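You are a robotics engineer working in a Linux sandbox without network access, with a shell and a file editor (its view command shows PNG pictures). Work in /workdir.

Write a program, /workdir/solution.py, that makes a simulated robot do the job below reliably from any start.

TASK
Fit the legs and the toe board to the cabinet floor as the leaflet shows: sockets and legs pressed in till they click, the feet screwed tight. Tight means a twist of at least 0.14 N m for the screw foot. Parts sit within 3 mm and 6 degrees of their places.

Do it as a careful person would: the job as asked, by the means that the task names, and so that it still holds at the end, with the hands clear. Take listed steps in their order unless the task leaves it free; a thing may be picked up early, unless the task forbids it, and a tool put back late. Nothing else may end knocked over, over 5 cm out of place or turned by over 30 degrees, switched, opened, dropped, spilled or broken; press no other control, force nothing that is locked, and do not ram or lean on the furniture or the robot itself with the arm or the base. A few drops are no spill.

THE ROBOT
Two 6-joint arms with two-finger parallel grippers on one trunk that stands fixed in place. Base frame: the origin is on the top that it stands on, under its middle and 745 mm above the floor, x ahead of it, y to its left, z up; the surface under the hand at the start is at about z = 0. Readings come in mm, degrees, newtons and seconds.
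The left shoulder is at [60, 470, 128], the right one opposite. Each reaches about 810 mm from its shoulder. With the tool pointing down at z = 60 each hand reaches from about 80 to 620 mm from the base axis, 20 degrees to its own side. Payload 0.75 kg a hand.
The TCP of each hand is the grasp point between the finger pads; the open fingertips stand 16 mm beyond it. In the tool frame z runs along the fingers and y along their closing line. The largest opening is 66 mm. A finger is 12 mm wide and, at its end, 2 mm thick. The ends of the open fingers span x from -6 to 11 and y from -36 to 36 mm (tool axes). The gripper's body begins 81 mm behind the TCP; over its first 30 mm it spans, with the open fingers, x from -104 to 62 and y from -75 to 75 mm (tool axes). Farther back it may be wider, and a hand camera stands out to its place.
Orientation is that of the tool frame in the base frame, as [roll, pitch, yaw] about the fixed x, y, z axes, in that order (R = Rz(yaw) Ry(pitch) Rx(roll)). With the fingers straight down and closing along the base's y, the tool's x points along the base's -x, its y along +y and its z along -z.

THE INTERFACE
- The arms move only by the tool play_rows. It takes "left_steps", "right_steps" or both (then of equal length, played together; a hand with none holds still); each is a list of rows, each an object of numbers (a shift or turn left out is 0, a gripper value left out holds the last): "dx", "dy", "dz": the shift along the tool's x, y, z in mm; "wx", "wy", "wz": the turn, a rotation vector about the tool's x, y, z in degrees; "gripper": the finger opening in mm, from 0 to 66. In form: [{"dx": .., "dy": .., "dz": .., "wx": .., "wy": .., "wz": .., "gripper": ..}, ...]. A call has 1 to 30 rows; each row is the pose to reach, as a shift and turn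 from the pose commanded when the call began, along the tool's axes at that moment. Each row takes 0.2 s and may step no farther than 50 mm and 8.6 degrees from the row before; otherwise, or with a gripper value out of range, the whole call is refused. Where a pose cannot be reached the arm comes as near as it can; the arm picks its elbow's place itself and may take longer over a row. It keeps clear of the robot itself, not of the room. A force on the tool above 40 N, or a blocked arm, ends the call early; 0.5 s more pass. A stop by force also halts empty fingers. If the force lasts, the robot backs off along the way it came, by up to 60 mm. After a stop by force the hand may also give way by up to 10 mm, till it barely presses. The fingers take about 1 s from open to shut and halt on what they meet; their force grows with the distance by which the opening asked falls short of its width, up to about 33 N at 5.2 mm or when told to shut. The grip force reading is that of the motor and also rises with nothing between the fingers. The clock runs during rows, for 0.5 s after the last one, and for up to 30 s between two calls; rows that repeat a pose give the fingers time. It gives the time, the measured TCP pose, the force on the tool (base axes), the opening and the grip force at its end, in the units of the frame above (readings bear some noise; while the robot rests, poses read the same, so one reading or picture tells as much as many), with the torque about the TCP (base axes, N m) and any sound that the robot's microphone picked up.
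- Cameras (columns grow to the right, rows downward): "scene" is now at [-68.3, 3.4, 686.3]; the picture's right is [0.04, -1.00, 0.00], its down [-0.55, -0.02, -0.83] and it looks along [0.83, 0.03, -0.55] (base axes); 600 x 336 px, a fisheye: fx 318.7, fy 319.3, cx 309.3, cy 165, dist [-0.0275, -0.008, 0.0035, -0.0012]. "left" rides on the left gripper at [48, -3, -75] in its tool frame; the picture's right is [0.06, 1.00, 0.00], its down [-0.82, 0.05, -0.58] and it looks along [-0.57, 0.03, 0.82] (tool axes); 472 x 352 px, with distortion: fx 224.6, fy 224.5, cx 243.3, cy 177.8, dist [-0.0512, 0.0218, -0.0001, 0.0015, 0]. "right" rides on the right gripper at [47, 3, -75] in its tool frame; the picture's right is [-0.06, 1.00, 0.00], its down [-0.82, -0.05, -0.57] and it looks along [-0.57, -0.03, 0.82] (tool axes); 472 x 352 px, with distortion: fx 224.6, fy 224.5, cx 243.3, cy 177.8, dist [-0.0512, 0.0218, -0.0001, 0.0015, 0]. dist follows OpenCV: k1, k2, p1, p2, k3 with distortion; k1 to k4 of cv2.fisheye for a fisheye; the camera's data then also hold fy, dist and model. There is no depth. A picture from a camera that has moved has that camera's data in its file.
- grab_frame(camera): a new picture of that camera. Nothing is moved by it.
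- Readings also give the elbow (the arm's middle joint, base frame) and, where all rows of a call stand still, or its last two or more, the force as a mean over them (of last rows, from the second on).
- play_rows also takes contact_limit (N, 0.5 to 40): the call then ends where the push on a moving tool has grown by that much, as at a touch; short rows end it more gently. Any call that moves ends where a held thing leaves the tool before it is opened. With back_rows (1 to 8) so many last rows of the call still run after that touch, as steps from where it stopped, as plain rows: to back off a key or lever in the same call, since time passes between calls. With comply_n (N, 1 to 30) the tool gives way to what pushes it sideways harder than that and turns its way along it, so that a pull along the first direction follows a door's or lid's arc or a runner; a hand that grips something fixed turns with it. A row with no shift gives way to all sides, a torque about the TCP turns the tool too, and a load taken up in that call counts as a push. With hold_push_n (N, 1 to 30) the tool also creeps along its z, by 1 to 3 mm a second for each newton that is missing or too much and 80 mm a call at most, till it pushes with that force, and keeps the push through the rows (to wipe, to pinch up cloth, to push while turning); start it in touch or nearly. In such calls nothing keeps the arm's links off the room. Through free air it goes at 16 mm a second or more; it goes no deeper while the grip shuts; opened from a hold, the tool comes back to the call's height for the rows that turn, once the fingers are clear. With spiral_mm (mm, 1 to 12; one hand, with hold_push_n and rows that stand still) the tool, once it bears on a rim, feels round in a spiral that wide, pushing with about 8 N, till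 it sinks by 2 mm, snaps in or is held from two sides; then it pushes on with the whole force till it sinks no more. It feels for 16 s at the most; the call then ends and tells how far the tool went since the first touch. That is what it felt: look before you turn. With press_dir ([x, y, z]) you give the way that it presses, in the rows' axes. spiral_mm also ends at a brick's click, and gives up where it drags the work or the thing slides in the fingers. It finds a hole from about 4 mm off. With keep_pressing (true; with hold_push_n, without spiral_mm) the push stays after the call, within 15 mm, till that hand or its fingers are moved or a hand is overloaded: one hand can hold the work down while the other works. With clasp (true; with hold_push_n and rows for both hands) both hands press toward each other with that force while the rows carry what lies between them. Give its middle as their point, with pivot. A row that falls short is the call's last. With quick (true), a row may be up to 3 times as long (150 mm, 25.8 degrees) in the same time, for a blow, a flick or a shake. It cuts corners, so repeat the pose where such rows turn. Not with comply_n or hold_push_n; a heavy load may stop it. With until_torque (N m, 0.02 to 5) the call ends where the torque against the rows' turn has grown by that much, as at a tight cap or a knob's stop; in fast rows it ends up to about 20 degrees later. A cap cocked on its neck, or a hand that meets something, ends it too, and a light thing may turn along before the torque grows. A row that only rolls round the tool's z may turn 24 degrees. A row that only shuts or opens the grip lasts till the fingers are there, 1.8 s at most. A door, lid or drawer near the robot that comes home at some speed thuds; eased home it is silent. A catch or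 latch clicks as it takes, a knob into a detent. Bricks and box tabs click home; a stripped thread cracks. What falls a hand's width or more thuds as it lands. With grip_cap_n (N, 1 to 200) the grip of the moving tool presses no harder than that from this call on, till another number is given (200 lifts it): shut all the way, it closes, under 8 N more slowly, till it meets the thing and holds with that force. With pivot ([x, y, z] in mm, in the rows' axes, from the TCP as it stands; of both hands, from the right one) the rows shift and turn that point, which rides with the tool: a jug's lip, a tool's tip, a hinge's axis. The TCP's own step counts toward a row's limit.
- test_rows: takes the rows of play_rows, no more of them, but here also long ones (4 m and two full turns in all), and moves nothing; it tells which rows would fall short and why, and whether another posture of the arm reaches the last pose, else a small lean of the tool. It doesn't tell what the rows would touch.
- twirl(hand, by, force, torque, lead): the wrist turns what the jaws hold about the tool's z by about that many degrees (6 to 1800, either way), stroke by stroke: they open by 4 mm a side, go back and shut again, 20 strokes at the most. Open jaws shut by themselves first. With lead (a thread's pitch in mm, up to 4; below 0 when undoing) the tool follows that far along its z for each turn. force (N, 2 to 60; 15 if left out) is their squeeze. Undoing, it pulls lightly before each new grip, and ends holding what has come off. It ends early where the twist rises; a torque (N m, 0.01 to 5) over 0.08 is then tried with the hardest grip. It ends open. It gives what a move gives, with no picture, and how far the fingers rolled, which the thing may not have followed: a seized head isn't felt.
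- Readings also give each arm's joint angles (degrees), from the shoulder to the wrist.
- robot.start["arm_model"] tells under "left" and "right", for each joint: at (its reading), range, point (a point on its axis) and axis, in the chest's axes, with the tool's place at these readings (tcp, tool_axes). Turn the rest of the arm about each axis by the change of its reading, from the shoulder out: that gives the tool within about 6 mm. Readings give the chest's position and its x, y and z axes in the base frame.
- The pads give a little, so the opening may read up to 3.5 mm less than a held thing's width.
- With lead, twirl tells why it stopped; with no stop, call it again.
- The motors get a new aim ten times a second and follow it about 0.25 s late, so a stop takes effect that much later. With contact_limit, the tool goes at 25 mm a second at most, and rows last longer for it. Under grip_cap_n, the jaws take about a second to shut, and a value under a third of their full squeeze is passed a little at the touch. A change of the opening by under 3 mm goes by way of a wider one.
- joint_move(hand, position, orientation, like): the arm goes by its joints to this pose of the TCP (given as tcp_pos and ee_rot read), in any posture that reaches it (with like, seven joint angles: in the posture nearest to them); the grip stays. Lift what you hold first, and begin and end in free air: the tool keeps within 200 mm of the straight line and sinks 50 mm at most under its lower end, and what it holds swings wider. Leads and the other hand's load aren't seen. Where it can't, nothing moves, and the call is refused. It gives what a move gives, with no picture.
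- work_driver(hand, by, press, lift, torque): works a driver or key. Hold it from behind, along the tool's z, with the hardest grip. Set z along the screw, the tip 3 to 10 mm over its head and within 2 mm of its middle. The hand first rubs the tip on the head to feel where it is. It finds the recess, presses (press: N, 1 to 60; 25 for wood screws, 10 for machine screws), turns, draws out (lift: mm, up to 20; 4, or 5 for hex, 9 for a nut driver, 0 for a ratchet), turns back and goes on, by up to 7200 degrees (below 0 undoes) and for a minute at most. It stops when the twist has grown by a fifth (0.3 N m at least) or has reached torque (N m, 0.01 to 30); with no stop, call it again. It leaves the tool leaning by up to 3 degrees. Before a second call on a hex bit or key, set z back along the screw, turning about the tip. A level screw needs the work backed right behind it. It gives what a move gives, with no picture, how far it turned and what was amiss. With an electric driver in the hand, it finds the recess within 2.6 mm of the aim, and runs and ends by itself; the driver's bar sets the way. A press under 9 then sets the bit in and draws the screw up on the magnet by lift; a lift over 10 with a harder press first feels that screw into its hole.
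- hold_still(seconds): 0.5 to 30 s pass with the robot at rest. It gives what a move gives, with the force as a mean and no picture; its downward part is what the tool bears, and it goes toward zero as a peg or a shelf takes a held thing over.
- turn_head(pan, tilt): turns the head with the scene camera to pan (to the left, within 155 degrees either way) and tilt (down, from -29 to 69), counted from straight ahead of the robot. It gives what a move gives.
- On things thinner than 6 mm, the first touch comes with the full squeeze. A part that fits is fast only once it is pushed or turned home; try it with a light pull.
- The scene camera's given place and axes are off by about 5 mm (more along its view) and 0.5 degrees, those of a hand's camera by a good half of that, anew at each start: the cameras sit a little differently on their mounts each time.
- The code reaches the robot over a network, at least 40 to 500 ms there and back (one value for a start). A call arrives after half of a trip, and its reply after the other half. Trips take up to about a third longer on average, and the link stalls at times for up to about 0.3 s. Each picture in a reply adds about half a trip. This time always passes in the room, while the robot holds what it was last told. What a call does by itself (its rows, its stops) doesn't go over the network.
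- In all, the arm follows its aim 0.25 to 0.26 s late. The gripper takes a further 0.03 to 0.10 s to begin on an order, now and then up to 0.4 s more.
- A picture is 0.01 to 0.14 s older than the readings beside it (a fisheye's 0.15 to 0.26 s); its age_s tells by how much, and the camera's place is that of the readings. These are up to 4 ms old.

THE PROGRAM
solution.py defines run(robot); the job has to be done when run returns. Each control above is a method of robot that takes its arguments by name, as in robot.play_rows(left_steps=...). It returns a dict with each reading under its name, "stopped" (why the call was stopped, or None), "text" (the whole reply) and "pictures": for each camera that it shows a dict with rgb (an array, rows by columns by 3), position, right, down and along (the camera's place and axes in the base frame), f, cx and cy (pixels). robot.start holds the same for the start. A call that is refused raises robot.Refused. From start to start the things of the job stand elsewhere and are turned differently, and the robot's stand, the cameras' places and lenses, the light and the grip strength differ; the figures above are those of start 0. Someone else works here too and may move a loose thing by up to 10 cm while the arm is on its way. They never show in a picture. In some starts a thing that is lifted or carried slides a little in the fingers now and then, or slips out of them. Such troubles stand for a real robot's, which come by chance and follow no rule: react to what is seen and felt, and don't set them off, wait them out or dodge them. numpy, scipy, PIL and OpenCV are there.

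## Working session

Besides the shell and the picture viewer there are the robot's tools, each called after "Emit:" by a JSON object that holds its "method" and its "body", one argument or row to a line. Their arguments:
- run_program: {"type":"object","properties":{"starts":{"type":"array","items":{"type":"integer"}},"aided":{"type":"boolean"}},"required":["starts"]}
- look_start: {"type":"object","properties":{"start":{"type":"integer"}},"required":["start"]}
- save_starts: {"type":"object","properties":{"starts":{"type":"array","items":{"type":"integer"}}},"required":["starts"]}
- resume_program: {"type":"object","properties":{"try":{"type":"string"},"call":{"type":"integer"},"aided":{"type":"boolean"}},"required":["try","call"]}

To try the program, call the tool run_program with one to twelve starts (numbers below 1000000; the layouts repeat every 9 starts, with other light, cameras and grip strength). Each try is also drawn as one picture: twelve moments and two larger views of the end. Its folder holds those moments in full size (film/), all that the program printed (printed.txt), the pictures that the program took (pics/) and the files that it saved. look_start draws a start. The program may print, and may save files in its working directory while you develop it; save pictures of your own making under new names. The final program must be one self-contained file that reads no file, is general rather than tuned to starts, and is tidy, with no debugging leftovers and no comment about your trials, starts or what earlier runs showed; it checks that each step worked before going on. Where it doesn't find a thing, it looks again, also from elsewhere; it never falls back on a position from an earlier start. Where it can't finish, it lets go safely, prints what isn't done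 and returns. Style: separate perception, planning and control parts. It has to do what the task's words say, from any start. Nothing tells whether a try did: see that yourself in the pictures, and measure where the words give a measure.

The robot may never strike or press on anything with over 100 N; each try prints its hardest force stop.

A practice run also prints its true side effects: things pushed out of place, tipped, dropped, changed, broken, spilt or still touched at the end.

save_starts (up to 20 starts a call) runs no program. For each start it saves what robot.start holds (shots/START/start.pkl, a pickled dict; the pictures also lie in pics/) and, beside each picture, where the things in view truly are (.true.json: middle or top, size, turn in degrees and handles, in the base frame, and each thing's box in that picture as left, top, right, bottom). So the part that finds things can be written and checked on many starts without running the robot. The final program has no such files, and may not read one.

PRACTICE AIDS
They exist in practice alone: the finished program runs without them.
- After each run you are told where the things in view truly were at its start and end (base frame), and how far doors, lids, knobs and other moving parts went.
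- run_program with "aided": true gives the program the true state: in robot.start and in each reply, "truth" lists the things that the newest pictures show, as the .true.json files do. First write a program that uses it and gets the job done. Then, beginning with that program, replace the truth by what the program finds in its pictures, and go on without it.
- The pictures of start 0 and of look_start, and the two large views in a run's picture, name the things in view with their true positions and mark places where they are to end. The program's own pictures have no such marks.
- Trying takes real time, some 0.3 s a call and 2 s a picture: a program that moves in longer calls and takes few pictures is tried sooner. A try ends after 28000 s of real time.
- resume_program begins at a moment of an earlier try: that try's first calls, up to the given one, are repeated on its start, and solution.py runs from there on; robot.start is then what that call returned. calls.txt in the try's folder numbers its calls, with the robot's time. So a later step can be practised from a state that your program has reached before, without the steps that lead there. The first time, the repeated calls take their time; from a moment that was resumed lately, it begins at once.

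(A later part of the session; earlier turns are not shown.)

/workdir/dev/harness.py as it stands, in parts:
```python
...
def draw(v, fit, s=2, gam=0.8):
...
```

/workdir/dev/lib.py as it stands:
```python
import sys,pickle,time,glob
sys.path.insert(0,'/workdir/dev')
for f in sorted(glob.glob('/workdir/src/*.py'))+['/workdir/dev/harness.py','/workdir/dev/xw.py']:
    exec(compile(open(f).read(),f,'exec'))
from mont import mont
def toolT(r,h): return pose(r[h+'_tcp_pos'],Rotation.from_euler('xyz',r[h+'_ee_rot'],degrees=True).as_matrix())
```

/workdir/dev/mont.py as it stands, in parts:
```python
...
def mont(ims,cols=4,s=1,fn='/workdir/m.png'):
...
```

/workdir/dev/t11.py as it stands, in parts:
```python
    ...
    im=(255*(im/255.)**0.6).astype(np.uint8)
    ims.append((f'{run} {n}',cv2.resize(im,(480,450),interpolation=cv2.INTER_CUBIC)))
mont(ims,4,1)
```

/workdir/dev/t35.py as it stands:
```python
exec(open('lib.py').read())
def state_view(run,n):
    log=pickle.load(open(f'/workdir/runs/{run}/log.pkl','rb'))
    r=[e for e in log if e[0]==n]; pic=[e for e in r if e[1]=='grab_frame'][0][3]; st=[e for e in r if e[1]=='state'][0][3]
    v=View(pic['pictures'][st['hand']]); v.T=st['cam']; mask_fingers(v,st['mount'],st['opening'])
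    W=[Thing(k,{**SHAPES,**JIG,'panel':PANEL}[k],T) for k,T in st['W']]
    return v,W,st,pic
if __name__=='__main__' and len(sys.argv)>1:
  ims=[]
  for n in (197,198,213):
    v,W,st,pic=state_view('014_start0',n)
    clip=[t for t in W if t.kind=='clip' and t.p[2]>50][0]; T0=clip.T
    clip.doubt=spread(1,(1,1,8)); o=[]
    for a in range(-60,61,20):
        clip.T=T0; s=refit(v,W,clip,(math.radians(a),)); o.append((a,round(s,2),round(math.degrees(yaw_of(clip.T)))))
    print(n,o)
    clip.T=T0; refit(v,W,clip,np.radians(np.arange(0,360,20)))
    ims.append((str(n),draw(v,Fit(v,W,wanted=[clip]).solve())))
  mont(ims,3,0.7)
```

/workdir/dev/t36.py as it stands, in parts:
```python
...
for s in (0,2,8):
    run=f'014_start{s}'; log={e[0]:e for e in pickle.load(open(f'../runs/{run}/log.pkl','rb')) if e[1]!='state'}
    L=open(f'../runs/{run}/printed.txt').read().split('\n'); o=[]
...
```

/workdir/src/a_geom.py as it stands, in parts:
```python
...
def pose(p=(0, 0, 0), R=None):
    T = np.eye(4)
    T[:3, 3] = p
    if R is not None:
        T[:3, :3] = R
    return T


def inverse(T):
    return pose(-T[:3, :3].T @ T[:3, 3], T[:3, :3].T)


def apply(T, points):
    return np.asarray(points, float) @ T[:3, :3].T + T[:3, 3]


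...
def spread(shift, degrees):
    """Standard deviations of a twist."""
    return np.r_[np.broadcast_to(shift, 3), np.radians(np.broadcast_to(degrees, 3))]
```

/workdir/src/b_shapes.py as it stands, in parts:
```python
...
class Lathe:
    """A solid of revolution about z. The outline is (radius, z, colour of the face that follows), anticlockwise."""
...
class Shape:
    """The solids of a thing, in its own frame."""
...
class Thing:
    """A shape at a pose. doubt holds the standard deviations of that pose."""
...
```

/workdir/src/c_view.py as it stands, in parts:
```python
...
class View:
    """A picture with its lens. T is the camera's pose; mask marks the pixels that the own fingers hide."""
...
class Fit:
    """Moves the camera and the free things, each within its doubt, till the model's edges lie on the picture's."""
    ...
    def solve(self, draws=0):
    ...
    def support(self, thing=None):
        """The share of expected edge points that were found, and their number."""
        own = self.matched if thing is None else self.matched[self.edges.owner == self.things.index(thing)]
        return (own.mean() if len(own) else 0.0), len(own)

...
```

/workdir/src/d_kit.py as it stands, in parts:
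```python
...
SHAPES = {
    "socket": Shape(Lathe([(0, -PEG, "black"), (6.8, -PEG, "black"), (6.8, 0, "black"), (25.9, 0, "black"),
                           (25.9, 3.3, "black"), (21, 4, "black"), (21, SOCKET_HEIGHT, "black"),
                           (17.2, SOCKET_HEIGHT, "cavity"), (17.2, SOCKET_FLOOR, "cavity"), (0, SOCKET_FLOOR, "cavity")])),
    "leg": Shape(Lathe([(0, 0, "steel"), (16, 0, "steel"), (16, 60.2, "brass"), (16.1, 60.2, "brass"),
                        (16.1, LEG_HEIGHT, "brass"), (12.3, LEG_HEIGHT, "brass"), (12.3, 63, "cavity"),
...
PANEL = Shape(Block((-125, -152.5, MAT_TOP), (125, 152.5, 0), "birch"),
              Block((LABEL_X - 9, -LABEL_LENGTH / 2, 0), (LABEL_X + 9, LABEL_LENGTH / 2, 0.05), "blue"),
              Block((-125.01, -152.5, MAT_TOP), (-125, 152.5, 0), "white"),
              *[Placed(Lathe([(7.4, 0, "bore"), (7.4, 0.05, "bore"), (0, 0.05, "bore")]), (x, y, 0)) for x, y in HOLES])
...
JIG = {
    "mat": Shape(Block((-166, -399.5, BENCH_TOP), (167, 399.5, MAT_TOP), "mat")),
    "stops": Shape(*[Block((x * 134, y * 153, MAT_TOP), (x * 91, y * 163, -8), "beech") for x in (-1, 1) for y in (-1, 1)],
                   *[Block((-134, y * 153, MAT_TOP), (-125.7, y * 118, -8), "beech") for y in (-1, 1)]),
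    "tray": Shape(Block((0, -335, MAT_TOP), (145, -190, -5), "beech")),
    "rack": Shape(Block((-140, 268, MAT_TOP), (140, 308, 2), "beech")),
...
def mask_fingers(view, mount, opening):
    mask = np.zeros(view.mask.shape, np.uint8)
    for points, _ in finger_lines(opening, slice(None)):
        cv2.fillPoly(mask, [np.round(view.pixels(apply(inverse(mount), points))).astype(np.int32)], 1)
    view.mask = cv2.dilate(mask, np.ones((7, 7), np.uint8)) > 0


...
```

View /workdir/m.png

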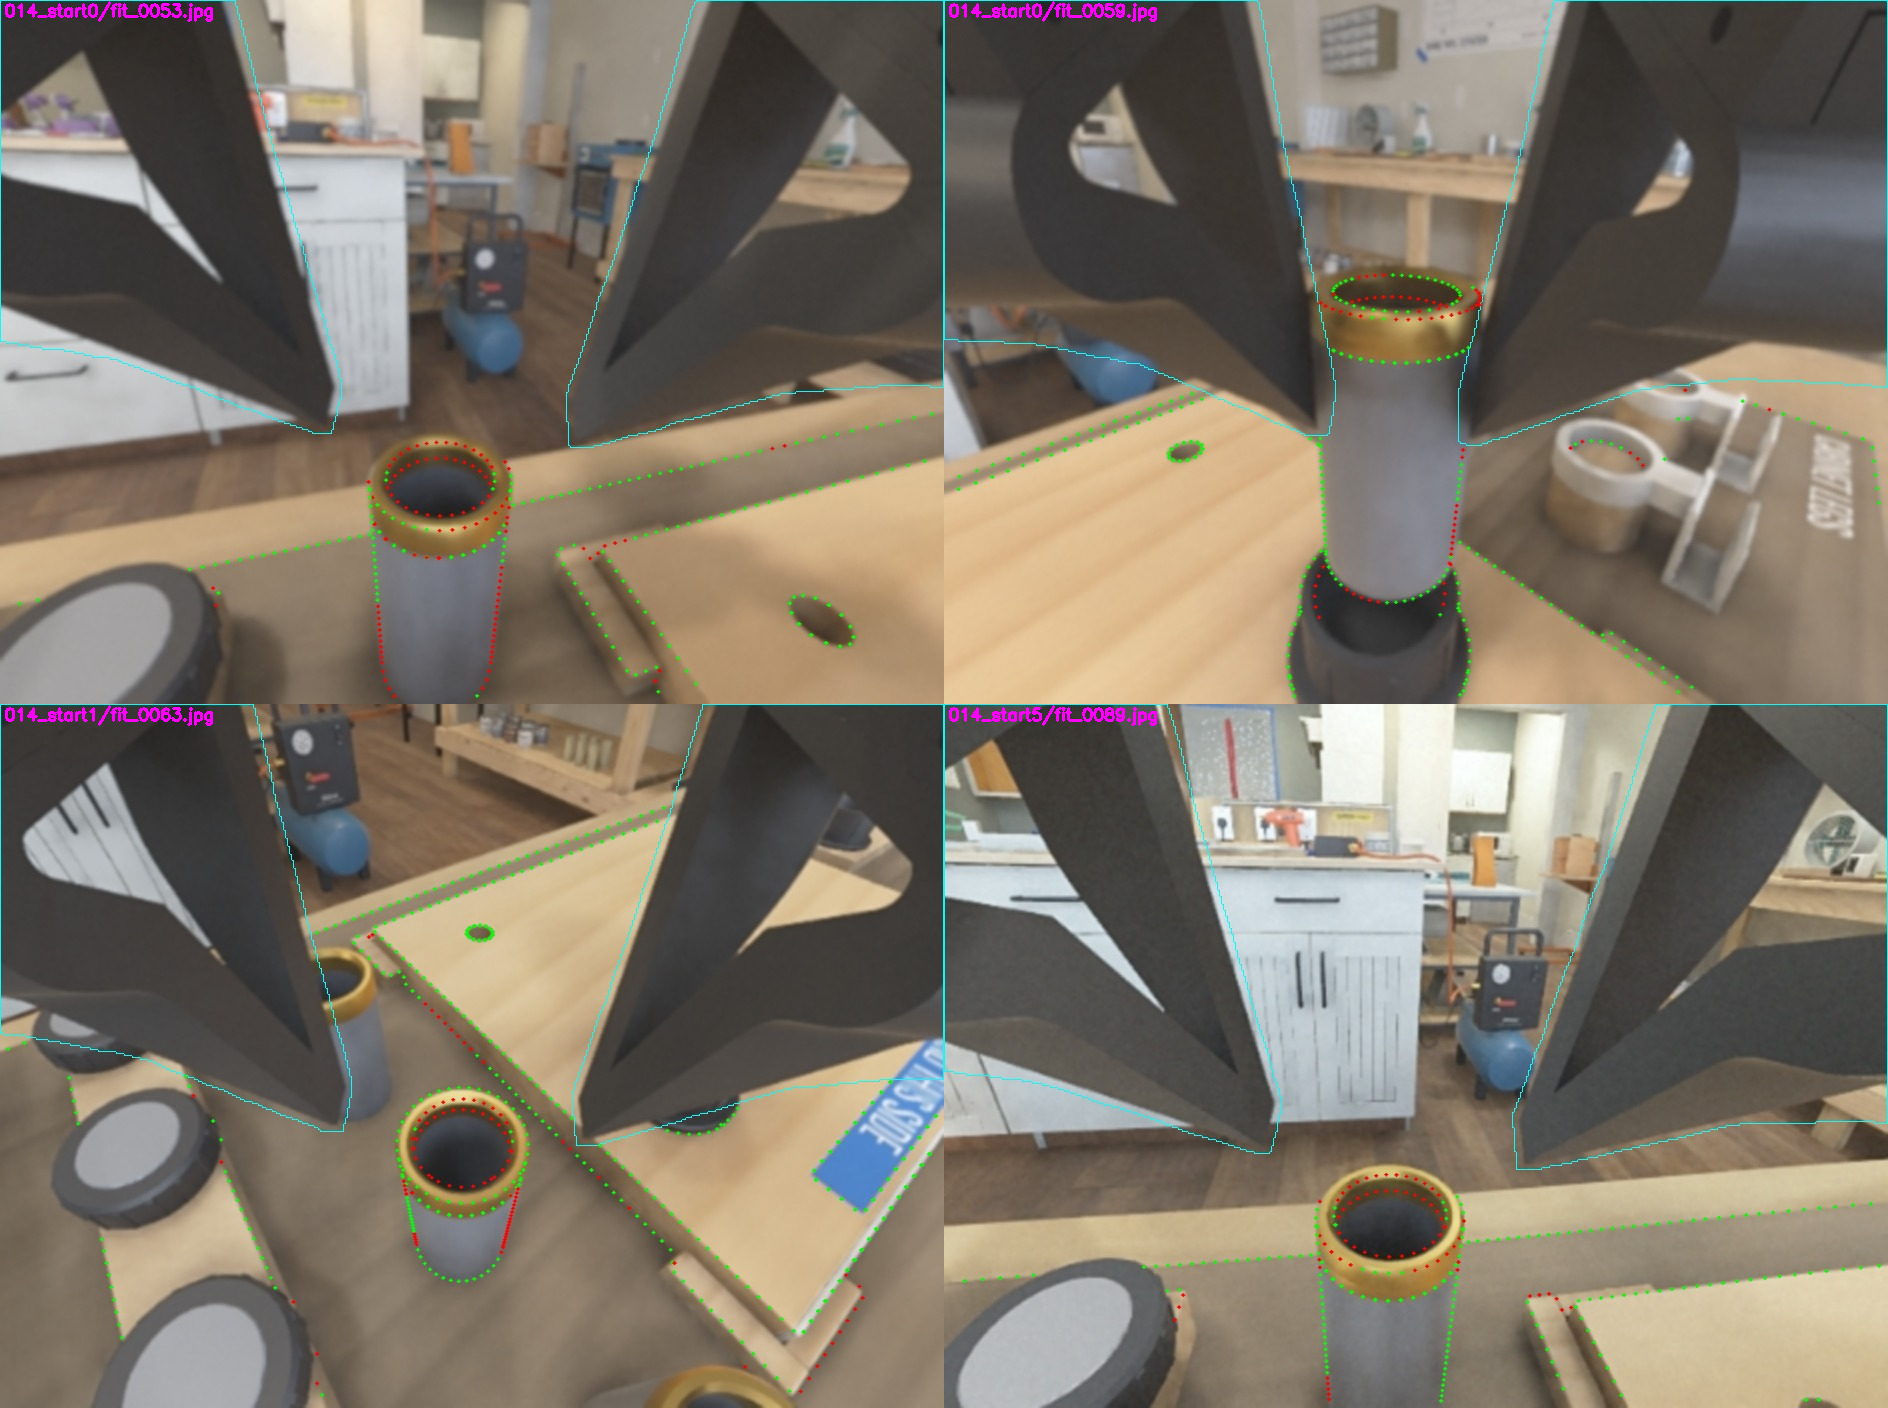

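```bash
cd /workdir/dev && cat > t37.py <<'EOF'
exec(open('t35.py').read().split("if __name__")[0])
import functools
KIND=sys.argv[1]
cases=[]
for run in sorted(glob.glob('../runs/014_start*')):
    run=run.split('/')[-1]; log=pickle.load(open(f'../runs/{run}/log.pkl','rb'))
    for e in log:
        if e[1]=='state' and e[3]['free'] and e[3]['W'][e[3]['free'][0]][0]==KIND:
            st=e[3]; pic=[x for x in log if x[0]==e[0] and x[1]=='grab_frame'][0][3]
            v=View(pic['pictures'][st['hand']]); v.T=st['cam']; mask_fingers(v,st['mount'],st['opening'])
            cases.append((run,e[0],v,st,pic['truth']))
def evaluate(shape,show=False):
    sup=[];err=[];ims=[]
    for run,n,v,st,truth in cases:
        W=[Thing(k,shape if k==KIND else {**SHAPES,**JIG,'panel':PANEL}[k],T) for k,T in st['W']]; t=W[st['free'][0]]; t.doubt=spread(1.5,1.5)
        f=Fit(v,W,free=[t],wanted=[t]).solve(); sup.append(f.support(t)[0])
        m=apply(pose((520,70,30))@inverse(W[0].T),t.middle); err.append(min((m-x['centre'] for x in truth),key=np.linalg.norm))
        if show: ims.append((f'{run} {n}',draw(v,f)[200:704,270:680]))
    if show: mont(ims[:15],5,0.95)
    return np.array(sup),np.array(err)
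def leg(ri=12.3,zb=63,top=68,band=60.2,ro=16.1,inner='brass',r=16):
    return Shape(Lathe([(0,0,'steel'),(r,0,'steel'),(r,band,'brass'),(ro,band,'brass'),(ro,top,'brass'),(ri,top,inner),(ri,zb,'cavity'),(ri,30,'cavity'),(0,30,'cavity')]))
def rep(tag,shape):
    s,e=evaluate(shape); print(tag,f'{s.mean():.3f} min {s.min():.2f}','err',e.mean(0),e.std(0),flush=True)
if len(sys.argv)>2: exec(sys.argv[2])
EOF
python3 t37.py leg "
print(len(cases))
COLOURS['tarnish']=(105,82,40)
rep('base',leg())
for ri in (12.3,13,13.5,14):
  for zb in (60.2,63): rep((ri,zb,'t'),leg(ri,zb,inner='tarnish'))
for ri in (11.5,12.3,13,13.5): rep((ri,'cav'),leg(ri,60.2,inner='cavity'))
"
```

```text
13
base 0.643 min 0.51 err [ 0.7  -0.29 -0.93] [0.66 0.54 0.76]
(12.3, 60.2, 't') 0.667 min 0.54 err [ 0.69 -0.28 -0.92] [0.65 0.55 0.73]
(12.3, 63, 't') 0.644 min 0.51 err [ 0.7  -0.29 -0.94] [0.66 0.55 0.78]
(13, 60.2, 't') 0.659 min 0.46 err [ 0.68 -0.32 -0.79] [0.75 0.69 1.12]
(13, 63, 't') 0.639 min 0.46 err [ 0.68 -0.33 -0.75] [0.76 0.68 1.15]
(13.5, 60.2, 't') 0.673 min 0.44 err [ 0.45 -0.26 -0.31] [0.73 0.7  0.83]
(13.5, 63, 't') 0.645 min 0.44 err [ 0.56 -0.32 -0.42] [0.85 0.7  0.93]
(14, 60.2, 't') 0.621 min 0.41 err [ 0.55 -0.23 -0.51] [0.67 0.62 0.74]
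(14, 63, 't') 0.612 min 0.42 err [ 0.57 -0.25 -0.5 ] [0.72 0.67 0.79]
(11.5, 'cav') 0.665 min 0.51 err [ 0.61 -0.22 -0.59] [0.71 0.54 0.56]
(12.3, 'cav') 0.684 min 0.56 err [ 0.69 -0.27 -0.94] [0.65 0.56 0.74]
(13, 'cav') 0.679 min 0.49 err [ 0.68 -0.31 -0.76] [0.75 0.68 1.13]
(13.5, 'cav') 0.684 min 0.48 err [ 0.51 -0.29 -0.41] [0.76 0.68 0.82]
```

```bash
cd /workdir; wc -l src/*.py dev/*.py | tail -70; cat mk.sh; cat src/a_geom.py src/b_shapes.py
```

```text
    94 src/a_geom.py
   180 src/b_shapes.py
   230 src/c_view.py
    97 src/d_kit.py
   197 src/e_search.py
   117 src/f_kin.py
   283 src/g_plan.py
   191 src/h_arm.py
   323 src/i_skills.py
    55 src/j_job.py
    69 dev/ba.py
    21 dev/base.py
    24 dev/cam.py
    22 dev/e1.py
    44 dev/e2.py
    64 dev/fing.py
    60 dev/harness.py
    31 dev/kin.py
     6 dev/lib.py
    93 dev/mock.py
    63 dev/model.py
    10 dev/mont.py
    10 dev/plot.py
    15 dev/replay.py
    13 dev/t1.py
    28 dev/t10.py
    12 dev/t11.py
    81 dev/t12.py
    28 dev/t13.py
    14 dev/t14.py
     9 dev/t15.py
    11 dev/t16.py
    24 dev/t2.py
     9 dev/t20.py
    22 dev/t21.py
    29 dev/t22.py
    19 dev/t23.py
    22 dev/t24.py
    10 dev/t25.py
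    22 dev/t3.py
     7 dev/t30.py
    18 dev/t31.py
    10 dev/t32.py
    22 dev/t33.py
    25 dev/t34.py
    19 dev/t35.py
    11 dev/t36.py
    25 dev/t37.py
    48 dev/t4.py
    27 dev/t5.py
    20 dev/t6.py
    12 dev/t7.py
     8 dev/t8.py
     8 dev/t9.py
    76 dev/trace.py
     9 dev/v1.py
     6 dev/v2.py
    13 dev/v3.py
    36 dev/x1.py
    17 dev/x2.py
    25 dev/x3.py
   105 dev/x4.py
    44 dev/x5.py
     6 dev/x6.py
    14 dev/x7.py
    25 dev/x8.py
   118 dev/xlib.py
     9 dev/xw.py
  3415 total
#!/bin/sh
# usage: mk.sh extra files...
cd /workdir && cat src/*.py dev/harness.py dev/trace.py "$@" > solution.py && python3 -c "import ast;ast.parse(open('/workdir/solution.py').read())"
import itertools
import math
import typing

import cv2
import numpy as np
from scipy.spatial.transform import Rotation

# ======================================================================================
# Geometry (mm and radians unless a name says degrees; poses are 4 x 4 matrices)
# ======================================================================================

AHEAD, LEFT, UP = np.eye(3)


class Trouble(Exception):
    """A step did not go as planned."""


def unit(v):
    v = np.asarray(v, float)
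    return v / np.maximum(np.linalg.norm(v, axis=-1, keepdims=True), 1e-12)


def rot(v):
    return cv2.Rodrigues(np.asarray(v, float).reshape(3))[0]


def rot_log(R):
    return Rotation.from_matrix(R).as_rotvec()


def rot_z(angle):
    return rot([0, 0, angle])


def pose(p=(0, 0, 0), R=None):
    T = np.eye(4)
    T[:3, 3] = p
    if R is not None:
        T[:3, :3] = R
    return T


def inverse(T):
    return pose(-T[:3, :3].T @ T[:3, 3], T[:3, :3].T)


def apply(T, points):
    return np.asarray(points, float) @ T[:3, :3].T + T[:3, 3]


def shifted(T, shift):
    return pose(T[:3, 3] + shift, T[:3, :3])


def turned(T, R, about):
    """The pose T turned by R about a point."""
    return pose(about + R @ (T[:3, 3] - about), R @ T[:3, :3])


def nudged(T, twist):
    """The pose T shifted by twist[:3] and turned about its own origin by twist[3:]."""
    return pose(T[:3, 3] + twist[:3], rot(twist[3:]) @ T[:3, :3])


def gap(A, B):
    """The twist that takes B to A."""
    return np.r_[A[:3, 3] - B[:3, 3], rot_log(A[:3, :3] @ B[:3, :3].T)]


def yaw_of(T):
    return math.atan2(T[1, 0], T[0, 0])


def lean_of(T):
    return math.acos(min(1.0, T[2, 2]))


def wrap(angle, period=2 * math.pi):
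    return (angle + period / 2) % period - period / 2


def swing(a, b):
    """The shortest turn that takes direction a to direction b."""
    axis = np.cross(unit(a), unit(b))
    return rot(unit(axis) * math.atan2(np.linalg.norm(axis), unit(a) @ unit(b)))


def spread(shift, degrees):
    """Standard deviations of a twist."""
    return np.r_[np.broadcast_to(shift, 3), np.radians(np.broadcast_to(degrees, 3))]


# ======================================================================================
# Perception: solids that can be drawn and matched against pictures
# ======================================================================================

COLOURS = {
    "birch": (218, 182, 135), "beech": (170, 143, 110), "mat": (124, 104, 82), "bench": (190, 160, 120),
    "black": (62, 60, 60), "cavity": (44, 42, 41), "steel": (120, 118, 121), "brass": (180, 145, 72),
    "pad": (142, 138, 135), "white": (212, 207, 198), "blue": (90, 130, 190), "bore": (105, 75, 48),
    "card": (200, 195, 188),
}


def box_distance(excess):
    return np.linalg.norm(np.maximum(excess, 0), axis=-1) + np.minimum(excess.max(-1), 0)


class Lathe:
    """A solid of revolution about z. The outline is (radius, z, colour of the face that follows), anticlockwise."""

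    def __init__(self, outline):
        self.r = np.array([o[0] for o in outline], float)
        self.z = np.array([o[1] for o in outline], float)
        normals = unit(np.c_[np.diff(self.z), -np.diff(self.r)])
        self.colour = np.array([COLOURS[o[2]] for o in outline[:-1]]) * (0.74 + 0.26 * normals[:, 1:])
        around = np.linspace(0, 2 * math.pi, 16, endpoint=False)
        self.walls = [(max(r0, r1), z0, z1) for r0, r1, z0, z1 in zip(self.r, self.r[1:], self.z, self.z[1:]) if z1 > z0]
        rims = {(r, z) for r, z0, z1 in self.walls for z in np.linspace(z0, z1, 2 + int((z1 - z0) / 25))}
        self.skin = np.vstack([np.c_[r * np.cos(around), r * np.sin(around), z + 0 * around] for r, z in sorted(rims)])

    def distance(self, points):
        """Distance of the points from the solid, hollows counted as filled; below zero inside."""
        radius = np.hypot(points[..., 0], points[..., 1])
        return np.min([box_distance(np.stack([radius - r, np.abs(points[..., 2] - (z0 + z1) / 2) - (z1 - z0) / 2], -1))
                       for r, z0, z1 in self.walls], 0)

    def hit(self, eye, rays):
        """Distance along each ray to the solid, and the colour there."""
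        r0, z0, dr, dz = self.r[:-1], self.z[:-1], np.diff(self.r), np.diff(self.z)
        flat = np.abs(dz) < 1e-9
        slope = dr / np.where(flat, 1, dz)
        up = np.where(np.abs(rays[:, 2:]) < 1e-9, 1e-9, rays[:, 2:])
        base = r0 + slope * (eye[2] - z0)
        a = (rays[:, :2] ** 2).sum(1)[:, None] - (slope * up) ** 2
        b = (rays[:, :2] @ eye[:2])[:, None] - base * slope * up
        disc = b * b - a * (eye[:2] @ eye[:2] - base ** 2)
        root = np.sqrt(np.maximum(disc, 0))
        best = np.full(a.shape, np.inf)
        for sign in (1, -1):
            t = (-b + sign * root) / np.where(np.abs(a) < 1e-12, 1e-12, a)
            along = (eye[2] + t * up - z0) / np.where(flat, 1, dz)
            good = (disc > 0) & (t > 0) & (along >= 0) & (along <= 1) & ~flat
            best = np.where(good & (t < best), t, best)
        t = (z0 - eye[2]) / up
        along = (np.hypot(eye[0] + t * rays[:, :1], eye[1] + t * rays[:, 1:2]) - r0) / np.where(dr == 0, 1, dr)
        best = np.where(flat & (t > 0) & (along >= 0) & (along <= 1), t, best)
        return best.min(1), self.colour[best.argmin(1)]

    def edges(self, eye, step):
        """Points and tangents along the rims and the outline seen from the eye; step is the angle between points."""
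        points, tangents = [], []
        distance, bearing = math.hypot(eye[0], eye[1]), math.atan2(eye[1], eye[0])
        pitch = step * max(40.0, math.hypot(distance, eye[2] - self.z.mean()))
        for r, z in zip(self.r, self.z):
            if r > 0:
                a = bearing + np.linspace(0, 2 * math.pi, int(np.clip(6.3 * r / pitch, 14, 60)), endpoint=False)
                points.append(np.c_[r * np.cos(a), r * np.sin(a), np.full(len(a), z)])
                tangents.append(np.c_[-np.sin(a), np.cos(a), 0 * a])
        for r0, r1, z0, z1 in zip(self.r, self.r[1:], self.z, self.z[1:]):
            count = int(abs(z1 - z0) / pitch)
            cosine = (r0 + (r1 - r0) / (z1 - z0) * (eye[2] - z0)) / max(distance, 1e-6) if count else 1
            if abs(cosine) < 1:
                for a in (bearing + math.acos(cosine), bearing - math.acos(cosine)):
                    ends = np.array([[r * math.cos(a), r * math.sin(a), z] for r, z in ((r0, z0), (r1, z1))])
                    share = (np.arange(count)[:, None] + 0.5) / count
                    points.append(ends[0] + share * (ends[1] - ends[0]))
                    tangents.append(np.tile(unit(ends[1] - ends[0]), (count, 1)))
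        return np.vstack(points), np.vstack(tangents)


class Block:
    """A box between two corners."""

    def __init__(self, low, high, colour):
        self.low, self.high = np.minimum(low, high).astype(float), np.maximum(low, high).astype(float)
        self.colour = np.array(COLOURS[colour], float)
        self.corners = np.array(list(itertools.product(*zip(self.low, self.high))))
        self.skin = np.array(list(itertools.product(*(np.linspace(a, b, 2 + int((b - a) / 25)) for a, b in zip(self.low, self.high)))))

    def distance(self, points):
        return box_distance(np.maximum(self.low - points, points - self.high))

    def hit(self, eye, rays):
        rays = np.where(np.abs(rays) < 1e-9, 1e-9, rays)
        a, b = (self.low - eye) / rays, (self.high - eye) / rays
        enter = np.minimum(a, b)
        near, far = enter.max(1), np.maximum(a, b).min(1)
        shade = np.where(enter.argmax(1) == 2, 1.0, 0.74)
        return np.where((near <= far) & (near > 0), near, np.inf), self.colour * shade[:, None]

    def edges(self, eye, step):
        points, tangents = [], []
        for i, j in itertools.combinations(range(8), 2):
            if i ^ j in (1, 2, 4):
                line = line_points(self.corners[i], self.corners[j], eye, step)
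                points.append(line)
                tangents.append(np.tile(unit(self.corners[j] - self.corners[i]), (len(line), 1)))
        return np.vstack(points), np.vstack(tangents)


def line_points(a, b, eye, step):
    """Points between a and b that lie evenly apart as seen from the eye."""
    share = np.linspace(0, 1, 25)
    seen = unit(a + share[:, None] * (b - a) - eye)
    arc = np.r_[0, np.cumsum(np.linalg.norm(np.diff(seen, axis=0), axis=1))]
    count = int(arc[-1] / step + 0.3)
    return a + np.interp((np.arange(count) + 0.5) / max(count, 1) * arc[-1], arc, share)[:, None] * (b - a)


class Placed:
    """A solid that is shifted and turned."""

    def __init__(self, solid, p, R=None):
        self.solid, self.T, self.back = solid, pose(p, R), inverse(pose(p, R))
        self.skin = apply(self.T, solid.skin)

    def distance(self, points):
        return self.solid.distance(apply(self.back, points))

    def hit(self, eye, rays):
        return self.solid.hit(apply(self.back, eye), rays @ self.T[:3, :3])

    def edges(self, eye, step):
        points, tangents = self.solid.edges(apply(self.back, eye), step)
        return apply(self.T, points), tangents @ self.back[:3, :3]


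class Shape:
    """The solids of a thing, in its own frame."""

    def __init__(self, *solids):
        self.solids, self.skin = solids, np.vstack([solid.skin for solid in solids])
        self.low, self.high = self.skin.min(0), self.skin.max(0)
        self.middle, self.reach = (self.low + self.high) / 2, np.linalg.norm(self.high - self.low) / 2


class Thing:
    """A shape at a pose. doubt holds the standard deviations of that pose."""

    def __init__(self, kind, shape, T, doubt=None):
        self.kind, self.shape, self.T = kind, shape, T
        self.doubt = np.zeros(6) if doubt is None else doubt

    @property
    def p(self):
        return self.T[:3, 3]

    @property
    def middle(self):
        return apply(self.T, self.shape.middle)

    def distance(self, points):
        own = apply(inverse(self.T), points)
        return np.min([solid.distance(own) for solid in self.shape.solids], 0)


def cast(things, eye, rays):
    """Distance, colour and index of the thing that each ray meets first."""
    depth, colour, index = np.full(len(rays), np.inf), np.zeros((len(rays), 3)), np.full(len(rays), -1)
    for number, thing in enumerate(things):
        to_middle = thing.middle - eye
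        near = np.flatnonzero(to_middle @ to_middle - np.maximum(rays @ to_middle, 0) ** 2 < thing.shape.reach ** 2)
        if len(near):
            own_eye, own_rays = apply(inverse(thing.T), eye), rays[near] @ thing.T[:3, :3]
            for solid in thing.shape.solids:
                t, c = solid.hit(own_eye, own_rays)
                first = t < depth[near]
                depth[near[first]], colour[near[first]], index[near[first]] = t[first], c[first], number
    return depth, colour, index
```

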